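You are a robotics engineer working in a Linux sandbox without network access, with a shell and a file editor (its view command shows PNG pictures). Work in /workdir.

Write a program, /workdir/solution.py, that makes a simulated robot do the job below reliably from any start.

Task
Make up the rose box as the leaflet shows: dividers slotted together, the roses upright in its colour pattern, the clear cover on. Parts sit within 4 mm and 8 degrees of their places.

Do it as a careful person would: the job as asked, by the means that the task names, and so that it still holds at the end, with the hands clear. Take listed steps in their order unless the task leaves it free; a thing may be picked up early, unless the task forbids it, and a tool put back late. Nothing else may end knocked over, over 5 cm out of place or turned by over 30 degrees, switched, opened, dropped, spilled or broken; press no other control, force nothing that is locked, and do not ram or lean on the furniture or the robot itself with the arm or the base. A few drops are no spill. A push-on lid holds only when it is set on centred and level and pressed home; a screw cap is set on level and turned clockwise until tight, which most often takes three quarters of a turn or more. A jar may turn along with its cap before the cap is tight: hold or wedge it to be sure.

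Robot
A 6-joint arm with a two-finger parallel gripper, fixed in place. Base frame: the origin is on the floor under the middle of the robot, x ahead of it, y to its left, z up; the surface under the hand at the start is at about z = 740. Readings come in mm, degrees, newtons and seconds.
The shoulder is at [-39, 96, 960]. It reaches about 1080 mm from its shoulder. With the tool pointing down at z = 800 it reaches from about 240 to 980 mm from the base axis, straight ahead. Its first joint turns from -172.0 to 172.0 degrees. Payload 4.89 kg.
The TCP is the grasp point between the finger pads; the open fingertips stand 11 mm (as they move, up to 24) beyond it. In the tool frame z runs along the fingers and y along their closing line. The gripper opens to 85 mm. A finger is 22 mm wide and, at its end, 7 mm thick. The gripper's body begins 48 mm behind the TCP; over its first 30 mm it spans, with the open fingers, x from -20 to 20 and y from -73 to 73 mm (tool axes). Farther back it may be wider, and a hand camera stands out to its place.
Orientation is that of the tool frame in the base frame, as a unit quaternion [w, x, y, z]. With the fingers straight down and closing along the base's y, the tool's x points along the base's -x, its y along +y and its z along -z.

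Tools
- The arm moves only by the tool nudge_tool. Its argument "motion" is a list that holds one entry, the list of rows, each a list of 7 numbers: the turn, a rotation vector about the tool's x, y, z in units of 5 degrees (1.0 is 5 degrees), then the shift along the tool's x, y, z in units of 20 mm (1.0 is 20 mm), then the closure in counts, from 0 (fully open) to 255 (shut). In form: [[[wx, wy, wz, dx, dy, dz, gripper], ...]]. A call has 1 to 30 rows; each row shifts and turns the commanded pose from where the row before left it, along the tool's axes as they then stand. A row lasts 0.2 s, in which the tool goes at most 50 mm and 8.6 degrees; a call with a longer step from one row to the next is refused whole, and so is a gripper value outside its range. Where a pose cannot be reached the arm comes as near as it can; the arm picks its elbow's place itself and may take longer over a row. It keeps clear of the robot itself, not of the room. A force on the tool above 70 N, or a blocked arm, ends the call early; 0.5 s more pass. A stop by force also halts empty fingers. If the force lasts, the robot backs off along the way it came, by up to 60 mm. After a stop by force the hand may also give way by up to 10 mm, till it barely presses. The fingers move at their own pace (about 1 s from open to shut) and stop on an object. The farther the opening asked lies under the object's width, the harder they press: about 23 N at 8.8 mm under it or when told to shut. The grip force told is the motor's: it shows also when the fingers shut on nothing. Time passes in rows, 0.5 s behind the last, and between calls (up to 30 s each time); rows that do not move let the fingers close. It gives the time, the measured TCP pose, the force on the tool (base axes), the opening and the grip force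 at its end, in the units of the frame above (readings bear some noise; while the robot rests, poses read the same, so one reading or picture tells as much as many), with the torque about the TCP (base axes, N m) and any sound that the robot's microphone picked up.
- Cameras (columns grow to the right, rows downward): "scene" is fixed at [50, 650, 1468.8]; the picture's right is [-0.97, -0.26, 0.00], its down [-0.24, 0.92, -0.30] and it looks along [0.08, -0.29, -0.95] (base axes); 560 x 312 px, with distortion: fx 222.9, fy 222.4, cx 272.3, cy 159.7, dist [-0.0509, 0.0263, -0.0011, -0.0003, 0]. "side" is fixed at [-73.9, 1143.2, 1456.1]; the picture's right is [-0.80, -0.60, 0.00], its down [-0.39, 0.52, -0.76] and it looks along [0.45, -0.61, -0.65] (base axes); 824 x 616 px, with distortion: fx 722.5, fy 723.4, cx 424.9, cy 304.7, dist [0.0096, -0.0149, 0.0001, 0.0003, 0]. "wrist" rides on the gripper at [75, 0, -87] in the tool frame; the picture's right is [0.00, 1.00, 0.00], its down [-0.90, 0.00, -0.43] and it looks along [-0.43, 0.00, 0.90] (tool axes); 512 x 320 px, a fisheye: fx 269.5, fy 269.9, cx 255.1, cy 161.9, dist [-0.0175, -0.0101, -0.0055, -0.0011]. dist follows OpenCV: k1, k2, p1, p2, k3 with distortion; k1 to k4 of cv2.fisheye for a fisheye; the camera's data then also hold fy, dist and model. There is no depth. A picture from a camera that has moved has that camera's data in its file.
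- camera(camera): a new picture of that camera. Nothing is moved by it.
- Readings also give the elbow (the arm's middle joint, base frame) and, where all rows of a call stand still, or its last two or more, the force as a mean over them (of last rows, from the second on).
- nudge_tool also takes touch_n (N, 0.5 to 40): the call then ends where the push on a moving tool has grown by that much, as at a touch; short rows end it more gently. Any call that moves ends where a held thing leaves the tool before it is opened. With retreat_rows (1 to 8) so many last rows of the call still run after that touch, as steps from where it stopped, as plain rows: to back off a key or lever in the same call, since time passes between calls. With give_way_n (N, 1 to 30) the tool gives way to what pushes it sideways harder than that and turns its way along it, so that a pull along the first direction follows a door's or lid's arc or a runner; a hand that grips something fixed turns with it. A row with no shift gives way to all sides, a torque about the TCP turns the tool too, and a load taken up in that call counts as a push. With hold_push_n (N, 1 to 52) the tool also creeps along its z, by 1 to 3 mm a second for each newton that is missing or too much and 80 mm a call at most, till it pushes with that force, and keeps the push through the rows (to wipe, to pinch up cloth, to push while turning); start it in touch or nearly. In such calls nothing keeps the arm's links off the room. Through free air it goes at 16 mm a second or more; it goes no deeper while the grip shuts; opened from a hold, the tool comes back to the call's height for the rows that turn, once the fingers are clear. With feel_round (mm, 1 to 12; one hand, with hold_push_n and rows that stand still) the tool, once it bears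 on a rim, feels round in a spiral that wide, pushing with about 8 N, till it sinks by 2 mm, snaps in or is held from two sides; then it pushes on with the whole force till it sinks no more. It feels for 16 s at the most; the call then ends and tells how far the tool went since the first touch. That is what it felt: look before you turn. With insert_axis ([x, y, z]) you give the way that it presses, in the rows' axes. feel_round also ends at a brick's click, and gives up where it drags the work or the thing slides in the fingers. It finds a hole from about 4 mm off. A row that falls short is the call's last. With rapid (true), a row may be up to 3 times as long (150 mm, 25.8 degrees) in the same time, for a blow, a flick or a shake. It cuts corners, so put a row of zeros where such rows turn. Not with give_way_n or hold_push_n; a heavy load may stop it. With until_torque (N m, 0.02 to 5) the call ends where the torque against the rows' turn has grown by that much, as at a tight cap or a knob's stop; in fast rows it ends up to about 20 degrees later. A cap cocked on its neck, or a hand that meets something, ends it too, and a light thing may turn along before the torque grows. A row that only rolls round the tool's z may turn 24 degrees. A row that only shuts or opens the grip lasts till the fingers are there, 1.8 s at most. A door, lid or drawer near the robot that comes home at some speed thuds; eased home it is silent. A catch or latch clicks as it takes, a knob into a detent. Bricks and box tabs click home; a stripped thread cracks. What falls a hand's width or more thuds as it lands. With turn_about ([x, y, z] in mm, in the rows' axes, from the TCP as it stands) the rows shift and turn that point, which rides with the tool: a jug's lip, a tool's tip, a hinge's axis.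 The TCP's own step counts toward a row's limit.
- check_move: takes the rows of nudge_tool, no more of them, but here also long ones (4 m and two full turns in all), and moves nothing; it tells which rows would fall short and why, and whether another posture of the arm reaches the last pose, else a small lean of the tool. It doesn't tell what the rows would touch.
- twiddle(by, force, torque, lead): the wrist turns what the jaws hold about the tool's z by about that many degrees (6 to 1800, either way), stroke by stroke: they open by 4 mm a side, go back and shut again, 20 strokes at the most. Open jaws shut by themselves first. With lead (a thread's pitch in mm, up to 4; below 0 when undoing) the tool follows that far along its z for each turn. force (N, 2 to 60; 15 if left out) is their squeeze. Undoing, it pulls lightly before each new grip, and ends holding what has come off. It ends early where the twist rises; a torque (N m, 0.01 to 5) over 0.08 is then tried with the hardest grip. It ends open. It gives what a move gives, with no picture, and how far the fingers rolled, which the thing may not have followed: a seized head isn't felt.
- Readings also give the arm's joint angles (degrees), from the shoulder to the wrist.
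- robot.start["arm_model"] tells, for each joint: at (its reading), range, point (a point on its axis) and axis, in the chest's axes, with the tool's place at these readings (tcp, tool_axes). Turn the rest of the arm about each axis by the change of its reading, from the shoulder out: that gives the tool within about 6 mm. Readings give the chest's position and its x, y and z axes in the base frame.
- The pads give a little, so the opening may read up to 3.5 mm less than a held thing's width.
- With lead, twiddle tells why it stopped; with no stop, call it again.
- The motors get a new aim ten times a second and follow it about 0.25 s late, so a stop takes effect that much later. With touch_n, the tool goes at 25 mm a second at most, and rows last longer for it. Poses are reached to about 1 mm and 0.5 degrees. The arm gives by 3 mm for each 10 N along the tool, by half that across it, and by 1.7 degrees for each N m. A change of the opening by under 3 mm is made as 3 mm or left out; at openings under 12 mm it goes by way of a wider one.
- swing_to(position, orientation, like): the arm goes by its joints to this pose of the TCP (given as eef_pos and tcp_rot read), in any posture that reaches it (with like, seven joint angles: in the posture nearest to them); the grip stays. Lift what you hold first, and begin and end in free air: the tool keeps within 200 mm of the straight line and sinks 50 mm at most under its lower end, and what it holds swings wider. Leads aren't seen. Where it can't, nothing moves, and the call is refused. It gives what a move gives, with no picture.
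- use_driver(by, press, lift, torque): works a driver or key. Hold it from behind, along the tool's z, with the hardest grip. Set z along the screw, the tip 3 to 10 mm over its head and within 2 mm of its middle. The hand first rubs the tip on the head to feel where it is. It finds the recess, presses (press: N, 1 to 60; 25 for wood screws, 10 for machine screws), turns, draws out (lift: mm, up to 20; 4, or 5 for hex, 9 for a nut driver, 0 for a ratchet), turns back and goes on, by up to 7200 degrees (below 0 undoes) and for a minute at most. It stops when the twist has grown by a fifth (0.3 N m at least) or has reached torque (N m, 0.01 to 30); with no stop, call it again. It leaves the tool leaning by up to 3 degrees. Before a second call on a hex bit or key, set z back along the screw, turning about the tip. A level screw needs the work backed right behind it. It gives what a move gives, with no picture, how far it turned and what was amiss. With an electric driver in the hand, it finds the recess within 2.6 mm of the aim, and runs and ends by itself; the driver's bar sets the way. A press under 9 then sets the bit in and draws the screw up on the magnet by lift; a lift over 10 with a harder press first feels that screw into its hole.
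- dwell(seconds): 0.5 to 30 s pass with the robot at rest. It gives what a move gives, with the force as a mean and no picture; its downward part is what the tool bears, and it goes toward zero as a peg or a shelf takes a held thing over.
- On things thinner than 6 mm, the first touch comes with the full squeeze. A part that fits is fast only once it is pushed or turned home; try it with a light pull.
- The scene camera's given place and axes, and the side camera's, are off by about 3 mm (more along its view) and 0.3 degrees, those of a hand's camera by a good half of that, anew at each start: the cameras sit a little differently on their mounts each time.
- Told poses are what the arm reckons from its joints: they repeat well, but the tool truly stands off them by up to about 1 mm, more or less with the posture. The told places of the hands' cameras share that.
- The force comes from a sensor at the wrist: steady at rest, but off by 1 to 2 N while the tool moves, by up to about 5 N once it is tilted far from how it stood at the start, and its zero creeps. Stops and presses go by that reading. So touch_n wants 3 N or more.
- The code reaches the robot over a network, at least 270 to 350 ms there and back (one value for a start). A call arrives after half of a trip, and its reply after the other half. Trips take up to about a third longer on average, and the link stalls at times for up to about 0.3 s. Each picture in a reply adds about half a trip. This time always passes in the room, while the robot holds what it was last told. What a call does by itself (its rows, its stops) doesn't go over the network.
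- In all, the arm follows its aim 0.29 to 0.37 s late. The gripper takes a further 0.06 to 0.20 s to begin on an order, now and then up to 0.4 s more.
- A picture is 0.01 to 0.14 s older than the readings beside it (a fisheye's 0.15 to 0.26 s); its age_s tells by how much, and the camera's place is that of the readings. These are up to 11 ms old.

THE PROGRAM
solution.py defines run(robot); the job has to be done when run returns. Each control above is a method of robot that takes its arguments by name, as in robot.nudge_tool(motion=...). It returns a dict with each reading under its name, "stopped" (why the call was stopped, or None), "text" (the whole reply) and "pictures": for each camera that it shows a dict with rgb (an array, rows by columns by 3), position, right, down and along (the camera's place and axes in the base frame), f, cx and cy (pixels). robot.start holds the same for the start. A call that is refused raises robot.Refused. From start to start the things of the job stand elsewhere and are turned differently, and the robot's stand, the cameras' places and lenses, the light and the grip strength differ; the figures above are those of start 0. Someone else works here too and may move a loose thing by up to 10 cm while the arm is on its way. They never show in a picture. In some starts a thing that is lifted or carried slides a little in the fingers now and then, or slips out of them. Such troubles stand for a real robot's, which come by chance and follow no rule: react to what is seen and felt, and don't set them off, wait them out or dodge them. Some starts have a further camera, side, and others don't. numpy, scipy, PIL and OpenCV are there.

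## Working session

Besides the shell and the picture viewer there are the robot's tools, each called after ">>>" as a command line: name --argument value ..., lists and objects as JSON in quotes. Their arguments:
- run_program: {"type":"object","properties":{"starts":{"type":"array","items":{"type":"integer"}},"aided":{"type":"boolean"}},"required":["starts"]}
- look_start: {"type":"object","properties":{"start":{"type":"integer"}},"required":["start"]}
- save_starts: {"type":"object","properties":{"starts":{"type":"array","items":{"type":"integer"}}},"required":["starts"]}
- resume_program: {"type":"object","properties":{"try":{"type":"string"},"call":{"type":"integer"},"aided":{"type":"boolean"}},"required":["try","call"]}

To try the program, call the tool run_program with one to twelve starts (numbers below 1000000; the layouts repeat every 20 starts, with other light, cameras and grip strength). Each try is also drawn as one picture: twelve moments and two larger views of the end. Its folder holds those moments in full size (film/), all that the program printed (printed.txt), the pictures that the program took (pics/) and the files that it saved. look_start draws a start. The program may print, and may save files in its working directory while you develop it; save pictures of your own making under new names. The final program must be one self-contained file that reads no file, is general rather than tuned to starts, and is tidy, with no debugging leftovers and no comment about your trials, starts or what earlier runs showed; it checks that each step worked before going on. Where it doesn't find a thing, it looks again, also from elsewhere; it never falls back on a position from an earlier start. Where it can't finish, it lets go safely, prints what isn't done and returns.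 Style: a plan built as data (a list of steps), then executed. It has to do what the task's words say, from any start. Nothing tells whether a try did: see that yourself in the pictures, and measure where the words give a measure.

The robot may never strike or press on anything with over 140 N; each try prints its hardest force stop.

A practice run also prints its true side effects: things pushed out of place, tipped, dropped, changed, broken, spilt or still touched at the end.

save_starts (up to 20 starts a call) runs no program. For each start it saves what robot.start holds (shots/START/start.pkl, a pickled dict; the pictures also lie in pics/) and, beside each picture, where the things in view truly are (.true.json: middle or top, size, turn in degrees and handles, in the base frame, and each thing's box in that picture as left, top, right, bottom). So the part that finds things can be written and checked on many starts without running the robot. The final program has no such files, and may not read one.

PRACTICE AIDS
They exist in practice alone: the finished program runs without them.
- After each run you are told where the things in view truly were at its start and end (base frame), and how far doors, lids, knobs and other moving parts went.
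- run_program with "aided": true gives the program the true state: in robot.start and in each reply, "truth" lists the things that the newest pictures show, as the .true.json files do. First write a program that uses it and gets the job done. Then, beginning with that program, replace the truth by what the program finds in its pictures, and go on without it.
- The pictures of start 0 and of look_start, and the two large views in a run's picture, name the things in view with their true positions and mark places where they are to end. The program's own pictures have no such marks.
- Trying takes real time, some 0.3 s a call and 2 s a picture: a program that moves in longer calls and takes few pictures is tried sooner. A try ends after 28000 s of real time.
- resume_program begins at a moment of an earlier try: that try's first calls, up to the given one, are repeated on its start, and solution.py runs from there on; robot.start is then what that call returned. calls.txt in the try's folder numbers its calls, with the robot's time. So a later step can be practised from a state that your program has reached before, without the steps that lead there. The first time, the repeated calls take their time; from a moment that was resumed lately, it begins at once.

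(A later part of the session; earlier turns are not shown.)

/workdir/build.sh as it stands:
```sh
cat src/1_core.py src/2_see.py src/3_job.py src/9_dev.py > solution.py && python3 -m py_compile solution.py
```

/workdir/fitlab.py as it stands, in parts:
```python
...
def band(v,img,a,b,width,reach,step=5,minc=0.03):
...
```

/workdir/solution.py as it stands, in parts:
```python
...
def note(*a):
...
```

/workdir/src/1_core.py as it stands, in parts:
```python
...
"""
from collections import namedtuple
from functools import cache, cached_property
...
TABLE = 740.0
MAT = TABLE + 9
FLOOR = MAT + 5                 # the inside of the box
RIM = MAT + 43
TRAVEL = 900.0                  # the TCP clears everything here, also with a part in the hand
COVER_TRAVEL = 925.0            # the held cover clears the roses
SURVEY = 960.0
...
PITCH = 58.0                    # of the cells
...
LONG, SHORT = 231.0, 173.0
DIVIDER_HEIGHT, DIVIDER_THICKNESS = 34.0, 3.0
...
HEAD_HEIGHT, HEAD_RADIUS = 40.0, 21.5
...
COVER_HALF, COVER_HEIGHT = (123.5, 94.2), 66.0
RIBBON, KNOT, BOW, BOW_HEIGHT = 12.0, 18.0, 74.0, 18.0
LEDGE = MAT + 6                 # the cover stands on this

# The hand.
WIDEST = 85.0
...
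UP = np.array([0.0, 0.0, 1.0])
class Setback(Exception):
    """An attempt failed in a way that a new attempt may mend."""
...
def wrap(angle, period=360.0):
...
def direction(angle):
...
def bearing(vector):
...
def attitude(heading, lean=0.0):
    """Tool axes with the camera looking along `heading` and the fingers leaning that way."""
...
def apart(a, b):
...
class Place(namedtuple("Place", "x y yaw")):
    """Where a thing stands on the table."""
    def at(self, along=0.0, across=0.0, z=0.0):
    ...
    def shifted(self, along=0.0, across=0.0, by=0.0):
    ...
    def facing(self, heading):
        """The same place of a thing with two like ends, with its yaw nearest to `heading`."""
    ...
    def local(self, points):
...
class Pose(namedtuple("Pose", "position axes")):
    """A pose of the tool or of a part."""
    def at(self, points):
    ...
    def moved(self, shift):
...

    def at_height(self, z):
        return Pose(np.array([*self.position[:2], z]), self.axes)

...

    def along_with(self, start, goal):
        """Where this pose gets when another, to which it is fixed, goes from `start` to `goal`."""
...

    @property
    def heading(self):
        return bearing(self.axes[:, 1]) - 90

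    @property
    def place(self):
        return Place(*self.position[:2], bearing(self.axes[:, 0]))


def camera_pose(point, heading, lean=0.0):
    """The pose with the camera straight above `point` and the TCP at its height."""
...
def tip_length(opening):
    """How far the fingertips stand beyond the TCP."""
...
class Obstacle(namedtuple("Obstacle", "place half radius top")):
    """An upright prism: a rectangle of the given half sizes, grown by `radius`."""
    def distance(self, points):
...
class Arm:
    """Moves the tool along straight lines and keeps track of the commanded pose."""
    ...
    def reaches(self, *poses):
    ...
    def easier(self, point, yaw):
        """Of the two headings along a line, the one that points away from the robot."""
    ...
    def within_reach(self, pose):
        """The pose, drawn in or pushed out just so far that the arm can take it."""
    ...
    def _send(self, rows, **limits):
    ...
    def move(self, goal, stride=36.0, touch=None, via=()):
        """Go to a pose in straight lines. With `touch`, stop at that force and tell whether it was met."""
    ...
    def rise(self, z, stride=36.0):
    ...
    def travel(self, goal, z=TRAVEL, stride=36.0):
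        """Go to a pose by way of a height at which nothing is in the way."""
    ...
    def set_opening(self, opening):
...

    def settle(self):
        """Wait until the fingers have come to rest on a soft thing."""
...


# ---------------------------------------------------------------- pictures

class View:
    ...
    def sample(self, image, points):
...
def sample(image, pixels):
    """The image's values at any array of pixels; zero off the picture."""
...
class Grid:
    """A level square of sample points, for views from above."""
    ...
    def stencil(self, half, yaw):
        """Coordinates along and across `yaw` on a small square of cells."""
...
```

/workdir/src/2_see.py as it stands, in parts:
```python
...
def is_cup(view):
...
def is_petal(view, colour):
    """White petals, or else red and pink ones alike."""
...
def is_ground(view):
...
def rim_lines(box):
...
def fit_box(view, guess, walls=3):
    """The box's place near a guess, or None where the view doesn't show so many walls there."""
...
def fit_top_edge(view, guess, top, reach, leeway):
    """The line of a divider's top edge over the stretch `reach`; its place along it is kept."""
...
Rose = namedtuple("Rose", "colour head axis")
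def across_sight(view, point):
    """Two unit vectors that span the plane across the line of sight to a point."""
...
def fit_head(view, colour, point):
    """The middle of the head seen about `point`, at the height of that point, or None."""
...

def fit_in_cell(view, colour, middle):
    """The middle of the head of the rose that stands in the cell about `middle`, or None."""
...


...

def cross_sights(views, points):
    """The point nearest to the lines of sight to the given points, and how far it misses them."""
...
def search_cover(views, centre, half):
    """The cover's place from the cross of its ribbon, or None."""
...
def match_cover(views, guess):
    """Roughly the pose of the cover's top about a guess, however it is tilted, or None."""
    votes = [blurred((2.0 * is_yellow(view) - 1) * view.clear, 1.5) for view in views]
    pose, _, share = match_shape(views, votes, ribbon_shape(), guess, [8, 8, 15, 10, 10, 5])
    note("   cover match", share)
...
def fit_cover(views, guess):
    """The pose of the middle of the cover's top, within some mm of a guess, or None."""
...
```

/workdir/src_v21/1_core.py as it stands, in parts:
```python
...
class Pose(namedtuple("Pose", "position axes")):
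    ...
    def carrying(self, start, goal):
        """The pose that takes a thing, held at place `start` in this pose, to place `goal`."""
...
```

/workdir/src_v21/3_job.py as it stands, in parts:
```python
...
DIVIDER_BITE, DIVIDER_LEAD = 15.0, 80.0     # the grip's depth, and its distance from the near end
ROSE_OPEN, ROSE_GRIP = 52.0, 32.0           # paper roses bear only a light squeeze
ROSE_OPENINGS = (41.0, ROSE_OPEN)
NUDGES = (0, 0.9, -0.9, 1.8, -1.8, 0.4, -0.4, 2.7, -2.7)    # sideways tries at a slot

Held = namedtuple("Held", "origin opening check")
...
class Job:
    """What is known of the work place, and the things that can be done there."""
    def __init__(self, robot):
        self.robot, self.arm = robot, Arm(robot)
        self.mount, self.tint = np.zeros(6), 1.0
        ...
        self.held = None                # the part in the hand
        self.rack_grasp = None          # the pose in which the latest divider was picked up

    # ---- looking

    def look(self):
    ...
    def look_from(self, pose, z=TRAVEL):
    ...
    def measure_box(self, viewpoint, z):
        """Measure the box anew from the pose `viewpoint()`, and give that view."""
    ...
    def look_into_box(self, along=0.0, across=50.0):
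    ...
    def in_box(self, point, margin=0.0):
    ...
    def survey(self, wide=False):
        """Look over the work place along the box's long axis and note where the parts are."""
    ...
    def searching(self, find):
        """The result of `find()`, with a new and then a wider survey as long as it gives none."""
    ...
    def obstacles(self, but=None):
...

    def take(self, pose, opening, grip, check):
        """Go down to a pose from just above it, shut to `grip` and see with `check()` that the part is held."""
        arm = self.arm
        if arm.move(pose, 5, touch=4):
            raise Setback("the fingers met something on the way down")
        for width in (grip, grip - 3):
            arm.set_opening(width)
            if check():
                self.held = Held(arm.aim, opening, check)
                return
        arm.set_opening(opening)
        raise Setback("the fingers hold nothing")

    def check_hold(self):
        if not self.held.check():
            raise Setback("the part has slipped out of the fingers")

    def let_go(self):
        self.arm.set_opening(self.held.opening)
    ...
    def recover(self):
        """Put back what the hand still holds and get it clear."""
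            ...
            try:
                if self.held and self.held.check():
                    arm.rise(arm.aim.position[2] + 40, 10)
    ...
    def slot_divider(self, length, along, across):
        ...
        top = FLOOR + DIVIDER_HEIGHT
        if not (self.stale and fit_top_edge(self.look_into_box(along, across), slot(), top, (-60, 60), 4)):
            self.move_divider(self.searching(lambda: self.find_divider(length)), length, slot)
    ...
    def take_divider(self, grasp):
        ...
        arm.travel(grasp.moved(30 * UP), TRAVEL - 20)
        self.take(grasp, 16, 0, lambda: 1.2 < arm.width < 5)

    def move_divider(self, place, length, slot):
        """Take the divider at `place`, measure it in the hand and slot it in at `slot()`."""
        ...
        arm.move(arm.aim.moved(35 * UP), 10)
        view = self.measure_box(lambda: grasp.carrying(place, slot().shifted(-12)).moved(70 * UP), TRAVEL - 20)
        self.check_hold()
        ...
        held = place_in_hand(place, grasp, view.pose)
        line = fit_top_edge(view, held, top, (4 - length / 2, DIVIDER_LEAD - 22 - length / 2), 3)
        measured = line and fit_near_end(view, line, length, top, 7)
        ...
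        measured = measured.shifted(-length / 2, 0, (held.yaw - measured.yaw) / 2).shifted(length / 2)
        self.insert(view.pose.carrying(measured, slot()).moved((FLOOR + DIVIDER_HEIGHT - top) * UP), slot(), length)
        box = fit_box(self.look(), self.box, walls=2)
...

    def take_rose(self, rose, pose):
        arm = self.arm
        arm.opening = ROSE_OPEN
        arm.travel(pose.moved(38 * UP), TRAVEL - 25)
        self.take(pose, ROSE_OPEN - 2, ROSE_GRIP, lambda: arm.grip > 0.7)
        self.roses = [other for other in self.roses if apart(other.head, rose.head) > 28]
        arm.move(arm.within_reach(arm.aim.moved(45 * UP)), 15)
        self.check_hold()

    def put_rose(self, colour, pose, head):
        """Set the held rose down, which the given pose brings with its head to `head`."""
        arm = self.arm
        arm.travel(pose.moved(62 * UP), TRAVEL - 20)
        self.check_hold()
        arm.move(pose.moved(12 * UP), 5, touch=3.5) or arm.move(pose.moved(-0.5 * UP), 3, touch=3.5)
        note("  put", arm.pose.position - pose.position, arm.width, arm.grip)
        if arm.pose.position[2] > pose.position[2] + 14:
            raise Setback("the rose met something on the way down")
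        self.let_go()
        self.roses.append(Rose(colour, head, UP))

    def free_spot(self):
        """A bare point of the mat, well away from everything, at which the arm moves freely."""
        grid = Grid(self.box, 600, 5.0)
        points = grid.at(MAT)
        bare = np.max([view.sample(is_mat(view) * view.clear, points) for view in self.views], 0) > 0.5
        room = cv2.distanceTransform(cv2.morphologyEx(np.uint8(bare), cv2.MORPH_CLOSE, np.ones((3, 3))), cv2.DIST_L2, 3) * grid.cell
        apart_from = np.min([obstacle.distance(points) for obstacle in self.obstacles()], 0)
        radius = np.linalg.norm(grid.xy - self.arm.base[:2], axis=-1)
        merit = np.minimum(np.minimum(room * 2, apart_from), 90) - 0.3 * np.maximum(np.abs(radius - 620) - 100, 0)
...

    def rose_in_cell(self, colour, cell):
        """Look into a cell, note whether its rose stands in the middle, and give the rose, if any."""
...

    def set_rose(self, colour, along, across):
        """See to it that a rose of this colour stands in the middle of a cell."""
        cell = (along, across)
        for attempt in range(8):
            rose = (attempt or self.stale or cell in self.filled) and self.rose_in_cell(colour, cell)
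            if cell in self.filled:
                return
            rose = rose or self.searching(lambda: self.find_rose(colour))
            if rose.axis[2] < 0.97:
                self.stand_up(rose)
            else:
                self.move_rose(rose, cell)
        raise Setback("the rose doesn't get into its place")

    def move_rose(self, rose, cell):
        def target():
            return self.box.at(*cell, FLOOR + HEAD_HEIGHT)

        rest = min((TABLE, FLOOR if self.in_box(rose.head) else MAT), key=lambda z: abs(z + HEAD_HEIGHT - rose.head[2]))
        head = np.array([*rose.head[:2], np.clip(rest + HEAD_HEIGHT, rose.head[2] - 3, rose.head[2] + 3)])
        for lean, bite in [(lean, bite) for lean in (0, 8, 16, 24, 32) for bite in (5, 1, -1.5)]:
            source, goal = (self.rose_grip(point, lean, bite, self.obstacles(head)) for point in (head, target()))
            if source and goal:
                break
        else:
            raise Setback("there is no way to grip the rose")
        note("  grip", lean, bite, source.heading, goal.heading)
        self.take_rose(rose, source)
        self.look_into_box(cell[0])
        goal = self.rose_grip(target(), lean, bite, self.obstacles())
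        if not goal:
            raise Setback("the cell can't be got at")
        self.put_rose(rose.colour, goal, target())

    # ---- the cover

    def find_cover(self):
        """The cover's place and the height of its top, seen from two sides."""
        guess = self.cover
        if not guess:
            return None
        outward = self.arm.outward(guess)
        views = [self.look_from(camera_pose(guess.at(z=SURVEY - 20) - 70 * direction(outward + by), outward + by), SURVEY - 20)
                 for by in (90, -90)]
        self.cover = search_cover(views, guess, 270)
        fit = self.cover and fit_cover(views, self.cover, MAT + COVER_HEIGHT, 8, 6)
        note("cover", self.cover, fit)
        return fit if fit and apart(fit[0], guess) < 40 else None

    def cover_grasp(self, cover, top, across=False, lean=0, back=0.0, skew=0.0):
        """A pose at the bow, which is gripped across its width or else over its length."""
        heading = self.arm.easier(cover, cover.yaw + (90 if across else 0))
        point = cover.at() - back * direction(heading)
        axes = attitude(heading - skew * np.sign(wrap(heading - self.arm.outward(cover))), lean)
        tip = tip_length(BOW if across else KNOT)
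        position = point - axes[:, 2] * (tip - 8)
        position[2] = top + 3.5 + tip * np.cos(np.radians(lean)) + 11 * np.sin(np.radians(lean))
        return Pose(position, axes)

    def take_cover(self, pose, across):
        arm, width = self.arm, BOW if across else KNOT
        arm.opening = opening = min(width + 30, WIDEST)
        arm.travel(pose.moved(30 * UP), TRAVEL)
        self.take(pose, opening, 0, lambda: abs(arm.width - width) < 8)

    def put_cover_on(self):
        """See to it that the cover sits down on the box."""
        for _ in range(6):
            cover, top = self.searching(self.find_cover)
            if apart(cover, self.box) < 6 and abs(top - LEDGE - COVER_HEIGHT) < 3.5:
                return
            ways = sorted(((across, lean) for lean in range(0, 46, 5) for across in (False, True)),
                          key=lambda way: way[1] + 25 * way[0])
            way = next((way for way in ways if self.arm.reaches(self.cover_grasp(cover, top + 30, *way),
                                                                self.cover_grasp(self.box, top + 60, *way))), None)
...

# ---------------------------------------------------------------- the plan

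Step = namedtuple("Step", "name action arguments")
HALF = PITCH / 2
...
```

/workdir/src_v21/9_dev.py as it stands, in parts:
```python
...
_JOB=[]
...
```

```bash
cd /workdir && python3 - <<'E'
s=open('src/2_see.py').read()
a=s.index('def fit_in_cell'); b=s.index('def cross_sights')
s=s[:a]+'''def heart(view, image, point):
    """The mean of an image over the middle of a head at `point`."""
    disc = np.array([radius * direction(angle)[:2] for radius in (4, 9, 13) for angle in range(0, 360, 15)])
    return view.sample(image, point + disc @ across_sight(view, point)).mean(0)


def upright_rose(view, head):
    red, green, blue = heart(view, view.rgb, head)
    paleness = (green + blue) / red
    return Rose("red" if paleness < 0.22 else "pink" if paleness < 1.2 else "white", head, UP)


def fit_in_cell(view, middle):
    """The rose that stands in the cell about `middle`, or None."""
    grid = Grid(middle, 34, 0.5)
    disc = np.float32(np.hypot(*grid.stencil(HEAD_RADIUS, 0)) < HEAD_RADIUS)
    for colour in ("white", "red"):
        petals = view.sample(is_petal(view, colour), grid.at(middle[2] + 3))
        share = cv2.filter2D(petals, -1, disc / disc.sum(), borderType=cv2.BORDER_CONSTANT)
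        if share.max() > 0.94:
            return upright_rose(view, np.array([*grid.xy[share > share.max() - 0.004].mean(0), middle[2]]))
    return None


def spot_roses(view):
    """The roses that a view shows steeply from above, taken to stand upright on the mat."""
    grid, found = Grid(view.position, 260, 2.0), []
    points = grid.at(MAT + HEAD_HEIGHT)
    steep = np.linalg.norm(grid.xy - view.position[:2], axis=-1) < view.position[2] - MAT - HEAD_HEIGHT
    radius = np.hypot(*grid.stencil(34, 0))

    def mean(image, inner, outer):
        kernel = np.float32((radius >= inner) & (radius <= outer))
        return cv2.filter2D(view.sample(image, points), -1, kernel / kernel.sum())

    framed = mean(is_ground(view) | is_cup(view), 24, 33) > 0.25 * mean(view.clear, 24, 33)
    for colour in ("white", "red"):
        petals = is_petal(view, colour) * view.clear
        merit = mean(petals, 0, 21) - mean(petals, 25, 31)
        peaks = (merit == cv2.dilate(merit, np.uint8(radius < 25))) & (merit > 0.25) & (mean(petals, 0, 9) > 0.85)
        for peak in zip(*np.nonzero(peaks & steep & framed)):
            head = fit_head(view, colour, points[peak])
            if head is not None and all(apart(head, other.head) > 15 for other in found):
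                found.append(upright_rose(view, head))
    return found


'''+s[b:]
s=s.replace("[8, 8, 15, 10, 10, 5]","[12, 12, 20, 10, 10, 6]")
open('src/2_see.py','w').write(s)

s=open('src/1_core.py').read()
s=s.replace("LEDGE = MAT + 6                 # the cover stands on this\n","")
s=s.replace("FLOOR = MAT + 5                 # the inside of the box","FLOOR = MAT + 5                 # the inside of the box, and the ledge that bears the cover")
s=s.replace("from collections import namedtuple","from collections import Counter, namedtuple")
a=s.index('    def settle(self)'); b=s.index('# ---------------------------------------------------------------- pictures')
s=s[:a]+'''    def shut(self, opening):
        """Shut the fingers, and wait until they have come to rest."""
        self.set_opening(opening)
        for _ in range(4):
            if not self._send([[0, 0, 0, 0, 0, 0, self.opening]] * 6):
                return


'''+s[b:]
s=s.replace('''    @property
    def grip(self):
        return self.reading["finger_force"]

''','')
s=s.replace('''    def at_height(self, z):
        return Pose(np''','''    def at_height(self, z):
        return Pose(np''')
s=s.replace('''    @property
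    def place(self):
        return Place(*self.position[:2], bearing(self.axes[:, 0]))
''','''    @property
    def place(self):
        return Place(*self.position[:2], bearing(self.axes[:, 0]))

    @property
    def level(self):
        return self.place.pose(self.position[2])
''')
open('src/1_core.py','w').write(s)

s=open('src/3_job.py').read()
def sub(old,new,count=1):
    global s
    assert s.count(old)>=1,old
    s=s.replace(old,new)
def between(a,b,new):
    global s
    i=s.index(a); j=s.index(b,i); s=s[:i]+new+s[j:]
sub('''ROSE_OPEN, ROSE_GRIP = 52.0, 32.0           # paper roses bear only a light squeeze
ROSE_OPENINGS = (41.0, ROSE_OPEN)''','''ROSE_OPEN, ROSE_GRIP = 52.0, 40.0           # paper roses bear only a light squeeze
ROSE_OPENINGS = (41.0, ROSE_OPEN)''')
sub("self.robot, self.arm = robot, Arm(robot)","self.robot, self.arm = robot, Arm(robot, self.holds)")
sub('''        self.rack_grasp = None          # the pose in which the latest divider was picked up
''','''        self.rack_grasp = None          # the pose in which the latest divider was picked up
        self.cover_spot = None          # where the cover stood before it was lifted
        self.firmer = False             # whether the latest rose stayed behind when it was lifted
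''')
between('    def take(self','    def let_go','''    def take(self, pose, opening, grip, check):
        """Go down to a pose from just above it and shut to `grip`; `check()` tells whether the part is held."""
        if self.arm.move(pose, 5, touch=4):
            raise Setback("the fingers met something on the way down")
        self.held = Held(pose, opening, check)
        self.arm.shut(grip)

    def holds(self):
        return bool(self.held and self.held.check())

    def check_hold(self):
        if not self.holds():
            raise Setback("the part isn't in the fingers")

''')
sub("if self.held and self.held.check():","if self.holds():")
sub('''        if not (self.stale and fit_top_edge(self.look_into_box(along, across), slot(), top, (-60, 60), 4)):''',
    '''        if not fit_top_edge(self.look_into_box(along, across), slot(), top, (-60, 60), 4):''')
sub('''        self.take(grasp, 16, 0, lambda: 1.2 < arm.width < 5)
''','''        self.take(grasp, 16, 0, lambda: 1.2 < arm.width < 5)
        self.check_hold()
''')
between('        view = self.measure_box(lambda: grasp.carrying','        line = fit_top_edge(view, held','''        view = self.measure_box(lambda: grasp.along_with(place.pose(top), slot().shifted(-12).pose(top + 70)), TRAVEL - 20)
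        self.check_hold()
        carried = place.pose(top).along_with(grasp, view.pose)
        held, top = carried.place, carried.position[2]
''')
sub('''        self.insert(view.pose.carrying(measured, slot()).moved((FLOOR + DIVIDER_HEIGHT - top) * UP), slot(), length)''',
'''        self.insert(view.pose.along_with(measured.pose(top), slot().pose(FLOOR + DIVIDER_HEIGHT)), slot(), length)''')
between('    def take_rose','    def free_spot','''    def take_rose(self, rose, pose):
        arm, in_hand = self.arm, (rose.head - pose.position) @ pose.axes

        def check():
            view = self.look()
            return heart(view, is_petal(view, rose.colour), view.pose.at(in_hand)) > 0.8

        arm.opening = ROSE_OPEN
        arm.travel(pose.moved(38 * UP), TRAVEL - 25)
        self.take(pose, ROSE_OPEN - 2, ROSE_GRIP - 2 * self.firmer, check)
        self.roses = [other for other in self.roses if apart(other.head, rose.head) > 28]
        self.firmer = True
        arm.move(arm.within_reach(arm.aim.moved(45 * UP)), 15)
        self.check_hold()
        self.firmer = False

    def put_rose(self, colour, pose, head):
        """Set the held rose down, which the given pose brings with its head to `head`."""
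        arm = self.arm
        arm.travel(pose.moved(62 * UP), TRAVEL - 20)
        self.check_hold()
        arm.move(pose.moved(12 * UP), 5, touch=3.5) or arm.move(pose.moved(-0.5 * UP), 3, touch=3.5)
        note("  put", arm.pose.position - pose.position, arm.width)
        if arm.pose.position[2] > pose.position[2] + 14:
            raise Setback("the rose met something on the way down")
        self.let_go()
        self.roses.append(Rose(colour, head, UP))

''')
between('    def rose_in_cell','    # ---- the cover','''    def set_rose(self, colour, along, across):
        """See to it that a rose of this colour stands in the middle of a cell."""
        cell = (along, across)
        self.filled.discard(cell)
        for _ in range(8):
            view = self.look_into_box(*cell)
            middle = self.box.at(*cell, FLOOR + HEAD_HEIGHT)
            rose = fit_in_cell(view, middle)
            note("  in cell", cell, rose and (rose.colour, self.box.local(rose.head) - cell))
            if rose and rose.colour == colour and apart(rose.head, middle) < 2.7:
                self.roses = [other for other in self.roses if apart(other.head, middle) > 28]
                return self.filled.add(cell)
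            rose = (self.measure_rose(rose) or rose) if rose else self.searching(lambda: self.find_rose(colour))
            if rose.axis[2] < 0.97 or rose.colour != colour:
                self.stand_up(rose)
            else:
                self.move_rose(rose, cell)
        raise Setback("the rose doesn't get into its place")

    def move_rose(self, rose, cell):
        def target():
            return self.box.at(*cell, FLOOR + HEAD_HEIGHT)

        rest = min((TABLE, FLOOR if self.in_box(rose.head) else MAT), key=lambda z: abs(z + HEAD_HEIGHT - rose.head[2]))
        head = np.array([*rose.head[:2], np.clip(rest + HEAD_HEIGHT, rose.head[2] - 3, rose.head[2] + 3)])
        for lean, bites in [(lean, bites) for lean in (0, 8, 16, 24, 32) for bites in ROSE_BITES]:
            source, goal = (self.rose_grip(point, lean, bite, self.obstacles(head))
                            for point, bite in zip((head, target()), bites))
            if source and goal:
                break
        else:
            raise Setback("there is no way to grip the rose")
        note("  grip", lean, bites, source.heading, goal.heading)
        self.take_rose(rose._replace(head=head), source)
        box = self.box
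        view = self.look_from(goal.moved(65 * UP), TRAVEL - 20)
        seen = fit_box(view, box, walls=2)
        note("  hover", seen and (apart(seen, box), seen.yaw - box.yaw))
        if not seen or apart(seen, box) > 1.5:
            self.check_hold()
            self.look_into_box(cell[0])
        self.put_rose(rose.colour, goal.along_with(box.pose(), self.box.pose()), target())

''')
sub('''NUDGES = (''','''ROSE_BITES = ((5, 5), (4, 1), (1, 4), (1, 1), (1.5, -1.5))  # how far the tips pass the head's middle, at taking and at placing
NUDGES = (''')
between('    # ---- the cover','# ---------------------------------------------------------------- the plan','''    # ---- the cover

    def find_cover(self):
        """The pose of the cover's top, seen from two sides, or None."""
        guess = self.cover
        if not guess:
            return None
        outward = self.arm.outward(guess)
        views = [self.look_from(camera_pose(guess.at(z=SURVEY - 20) - 70 * direction(outward + by), outward + by), SURVEY - 20)
                 for by in (90, -90)]
        self.cover = search_cover(views, guess, 270)
        rough = self.cover and match_cover(views, self.cover.pose(MAT + COVER_HEIGHT + 8))
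        cover = rough and fit_cover(views, rough)
        note("cover", self.cover, cover and (cover.place, cover.position[2], np.degrees(cover.axes[:2, 2])))
        if not cover or apart(cover.position, guess) > 50:
            return None
        self.cover = cover.place
        return cover

    def cover_grasp(self, cover, across=False, lean=0, back=0.0, skew=0.0):
        """A pose at the bow, which is gripped across its width or else over its length."""
        place = cover.place
        heading = self.arm.easier(place, place.yaw + (90 if across else 0))
        axes = attitude(heading - skew * np.sign(wrap(heading - self.arm.outward(place))), lean)
        tip = tip_length(BOW if across else KNOT)
        position = cover.position - back * direction(heading) - axes[:, 2] * (tip - 8)
        position[2] = cover.position[2] + 3.5 + tip * np.cos(np.radians(lean)) + 11 * np.sin(np.radians(lean))
        return Pose(position, axes).along_with(cover.level, cover)

    def cover_way(self, *covers):
        """The most upright way to grip the cover that the arm can keep at and above all these poses."""
        ways = sorted(((across, lean) for lean in range(0, 46, 5) for across in (False, True)),
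                      key=lambda way: way[1] + 25 * way[0])
        return next((way for way in ways
                     if self.arm.reaches(*(self.cover_grasp(cover.moved(30 * UP), *way) for cover in covers))), None)

    def take_cover(self, cover, way):
        arm, width, pose = self.arm, BOW if way[0] else KNOT, self.cover_grasp(cover, *way)
        arm.opening = opening = min(width + 30, WIDEST)
        arm.travel(pose.moved(30 * UP), max(TRAVEL, cover.position[2] + 70))
        self.take(pose, opening, 0, lambda: abs(arm.width - width) < 8)
        self.check_hold()

    def gap_to_box(self, cover):
        rim = np.array([point for band in rim_lines(self.box) for point in np.linspace(band.start, band.end, 12)])
        return Obstacle(cover, COVER_HALF, 0, 1e4).distance(rim).min()

    def uncover_box(self):
        """Take the cover off again where it has dropped onto the box."""
        if not self.cover_spot:
            return
        cover = self.searching(self.find_cover)
        if self.gap_to_box(cover.place) < 2:
            way = self.cover_way(cover, self.cover_spot)
            if not way:
                raise Setback("the cover is out of reach")
            self.take_cover(cover, way)
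            goal = self.cover_grasp(self.cover_spot, *way)
            self.arm.rise(COVER_TRAVEL, 8)
            self.arm.travel(self.arm.within_reach(goal.moved(25 * UP)), COVER_TRAVEL, 25)
            self.check_hold()
            self.arm.move(goal.moved(-4 * UP), 4, touch=5)
            self.let_go()
            self.cover = self.cover_spot.place

    def put_cover_on(self):
        """Put the cover on, and see that it sits down on the box."""
        for _ in range(5):
            cover = self.searching(self.find_cover)
            way = self.cover_way(cover, self.box.pose(RIM + COVER_HEIGHT))
            note("  way", way)
            if way:
                break
            self.draw_cover_near(cover)
        else:
            raise Setback("the cover doesn't come within reach")
        self.cover_spot = self.cover_spot or cover
        self.move_cover(cover, way)
        cover = self.searching(self.find_cover)
        if apart(cover.position, self.box) > 10 or abs(cover.position[2] - FLOOR - COVER_HEIGHT) > 3:
            raise Setback("the cover doesn't sit on the box")

    def move_cover(self, cover, way):
        """Take the cover by its bow, measure it in the hand and feel it down over the box."""
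        arm, (across, lean) = self.arm, way
        self.take_cover(cover, way)
        grasp = arm.pose
        arm.move(arm.within_reach(arm.aim.moved(25 * UP)), 8)
        above = self.cover_grasp(self.box.pose(COVER_TRAVEL - 30), *way)
        back = ((16 if across else 45) + 2.2 * lean) * (lean < 30)
        view = self.look_from(above.moved(-back * direction(above.heading)), above.position[2])
        self.check_hold()
        box = fit_box(view, self.box, walls=2)
        held = fit_cover([view], cover.along_with(grasp, view.pose))
        note("  held", box, self.box, held and held.position - cover.along_with(grasp, view.pose).position)
        if not box:
            raise Setback("the box isn't where it was")
        if not held:
            raise Setback("the cover has shifted in the hand")
        self.box = box
        seat = view.pose.along_with(held, box.facing(held.place.yaw).pose(FLOOR + COVER_HEIGHT))
        arm.move(seat.moved((held.position[2] - FLOOR - COVER_HEIGHT) * UP), 15)
        for radius, angle in [(0, 0)] + [(radius, angle) for radius in (2, 4) for angle in (0, 180, 90, 270, 45, 225, 135, 315)]:
            aside = seat.moved(radius * direction(box.yaw + angle))
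            arm.move(aside.moved((RIM - FLOOR + 6) * UP), 5, touch=6)
            arm.move(aside.moved(-3 * UP), 3, touch=7)
            note("  lowered", radius, angle, arm.pose.position - seat.position, arm.force)
            if arm.pose.position[2] < seat.position[2] + 8:
                self.let_go()
                self.cover = box
                return
        raise Setback("the cover doesn't go down over the box")

    def draw_cover_near(self, cover):
        """Take the near end of the bow of a far cover and set the cover down a little nearer."""
        arm, place = self.arm, cover.place
        ways = [(across, lean, 0 if across else 24, skew)
                for skew in (0, 8, 16, 24) for lean in (35, 45) for across in (False, True)]
        way = next((way for way in ways if arm.reaches(self.cover_grasp(cover.moved(15 * UP), *way))), None)
        note("  draw near", way)
        if not way:
            raise Setback("the cover is out of reach")
        self.take_cover(cover, way)
        outward = arm.outward(place)
        spin = np.clip(wrap(outward - arm.aim.heading), -25, 25)
        goals = [Place(*(place.at() - 70 * direction(outward + by))[:2], place.yaw + part * spin)
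                 for by in (0, 20, -20, 40, -40) for part in (1, 0)]
        goal = max(goals, key=lambda goal: min(self.gap_to_box(goal), 30))
        arm.move(arm.aim.along_with(place.pose(), goal.pose(2)), 6, touch=20)
        self.let_go()
        self.cover = goal

    def withdraw(self):
        self.recover()
        self.arm.rise(SURVEY)


''')
i=s.index('Step = namedtuple')
s=s[:i]+'''Step = namedtuple("Step", "stage name action arguments", defaults=[()])
HALF = PITCH / 2
DIVIDERS = [("long", LONG, 0, -HALF), ("long", LONG, 0, HALF),
            ("short", SHORT, 0, 0), ("short", SHORT, -PITCH, 0), ("short", SHORT, PITCH, 0)]
ROSES = [("white", -HALF, 0), ("white", HALF, 0),
         ("pink", -HALF, -PITCH), ("pink", -3 * HALF, 0), ("pink", HALF, -PITCH),
         ("pink", -HALF, PITCH), ("pink", 3 * HALF, 0), ("pink", HALF, PITCH),
         ("red", -3 * HALF, -PITCH), ("red", -3 * HALF, PITCH), ("red", 3 * HALF, -PITCH), ("red", 3 * HALF, PITCH)]
PLAN = [
    Step("start", "find the box", Job.find_box),
    Step("start", "find the parts", Job.survey),
    *(Step("dividers", f"slot in a {name} divider", Job.slot_divider, slot) for name, *slot in DIVIDERS),
    *(Step("roses", f"set a {rose[0]} rose", Job.set_rose, rose) for rose in ROSES),
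    Step("cover", "keep the box open", Job.uncover_box),
    *(Step("cover", f"check a {rose[0]} rose", Job.set_rose, rose) for rose in ROSES),
    Step("cover", "put the cover on", Job.put_cover_on),
]
ATTEMPTS = 5


def carry_out(job, plan):
    """Work through the plan, and go over a stage again after a setback. Gives the steps that are left."""
    index, setbacks, stages = 0, Counter(), [step.stage for step in plan]
    while index < len(plan):
        step = plan[index]
        try:
            note("STEP", step.name, step.arguments)
            step.action(job, *step.arguments)
            index += 1
        except Setback as setback:
            note("SETBACK", setback)
            print(f"{step.name}: {setback}"[:120])
            job.recover()
            setbacks[index] += 1
            if setbacks[index] == ATTEMPTS:
                break
            index = stages.index(step.stage)
    return plan[index:]


def run(robot):
    job = Job(robot)
    left = carry_out(job, PLAN)
    job.withdraw()
    if left:
        print("Not done:", "; ".join(step.name for step in left)[:100])
'''
open('src/3_job.py','w').write(s)
E
sh build.sh && python3 -m pyflakes solution.py 2>/dev/null | head; grep -n "LEDGE\|carrying\|place_in_hand\|arm.grip\|shows_head" solution.py
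```

```text
(no output)
```

```bash
cd /workdir && cat > src/8_inject.py <<'E'


# dev only: fault injection
import zlib as _z
_INJ={'left':None,'rng':None,'count':Counter()}
_take0,_send0,_init0=Job.take,Arm._send,Job.__init__
def _kind(grip,opening): return 'rose' if grip else 'divider' if opening<=16 else 'cover'
def _take(self,pose,opening,grip,check,*a,**k):
    _INJ['left']=None
    _take0(self,pose,opening,grip,check,*a,**k)
    import inspect
    names=[f.function for f in inspect.stack()[:5]]
    kind=next((k for k,f in (('rose','move_rose'),('divider','move_divider'),('cover','move_cover')) if f in names),None)
    if kind in INJECT:
        p,lo,hi,most=INJECT[kind]
        if _INJ['rng'].random()<p and _INJ['count'][kind]<most:
            _INJ['left']=int(_INJ['rng'].integers(lo,hi)); _INJ['kind']=kind
def _send(self,rows,**limits):
    left=_INJ['left']
    if left is not None and not _JOB[0].held: left=_INJ['left']=None
    if left is None or not any(abs(x)>1e-9 for r in rows for x in r[:6]): return _send0(self,rows,**limits)
    if left>=len(rows):
        _INJ['left']-=len(rows); return _send0(self,rows,**limits)
    _INJ['left']=None; _INJ['count'][_INJ['kind']]+=1
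    wide=min(self.width+(12 if _INJ['kind']!='divider' else 10),85)
    new=[*rows[:left],*[[*r[:6],wide] for r in rows[left:left+3]]]
    new+=[[0]*6+[wide]]*4
    note('INJECT',_INJ['kind'],left,len(rows))
    _send0(self,new,**limits)
    self.aim=self.pose
    _send0(self,[[0]*6+[self.opening]])
    self.reading=dict(self.reading,stopped='stopped in row 1: the held thing left the tool; injected'); self.aim=self.pose
    return self.reading['stopped']
def _init1(self,robot):
    _init0(self,robot)
    _INJ['rng']=np.random.default_rng(_z.crc32(str((robot.start['eef_pos'],robot.start['joint angles'] if 'joint angles' in robot.start else 0,[np.asarray(p['rgb']).sum() for p in robot.start.get('pictures',{}).values()],SEED)).encode()))
Job.take,Arm._send,Job.__init__=_take,_send,_init1
E
cat > src/4_exp.py <<'E'
INJECT={'divider':(0.4,2,24,1)}; SEED=1
def run(robot):
    job=Job(robot); arm=job.arm
    for step in PLAN[:7]:
        try:
            note('STEP',step.name,step.arguments)
            if step is PLAN[6]: INJECT['divider']=(1,2,24,1)
            step.action(job,*step.arguments)
        except Setback as e:
            note('SETBACK',e); job.recover(); break
    job.survey()
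    for along in (300,150,0):
        for by,across in ((0,-50),(90,60),(-90,-130),(180,-50)):
            p=job.box.at(along,across,905)
            h=job.box.yaw-90 if by==90 else job.box.yaw+90 if by==-90 else job.box.yaw+by
            if by in (0,180): p=p-80*direction(h)
            pose=camera_pose(p,h)
            if arm.reaches(pose):
                try: job.look_from(pose)
                except Setback: pass
E
cat > exp.sh <<'E'
cat src/1_core.py src/2_see.py src/3_job.py src/4_exp.py src/8_inject.py src/9_dev.py > solution.py && python3 -m py_compile solution.py
E
sh exp.sh
```

```text
(no output)
```

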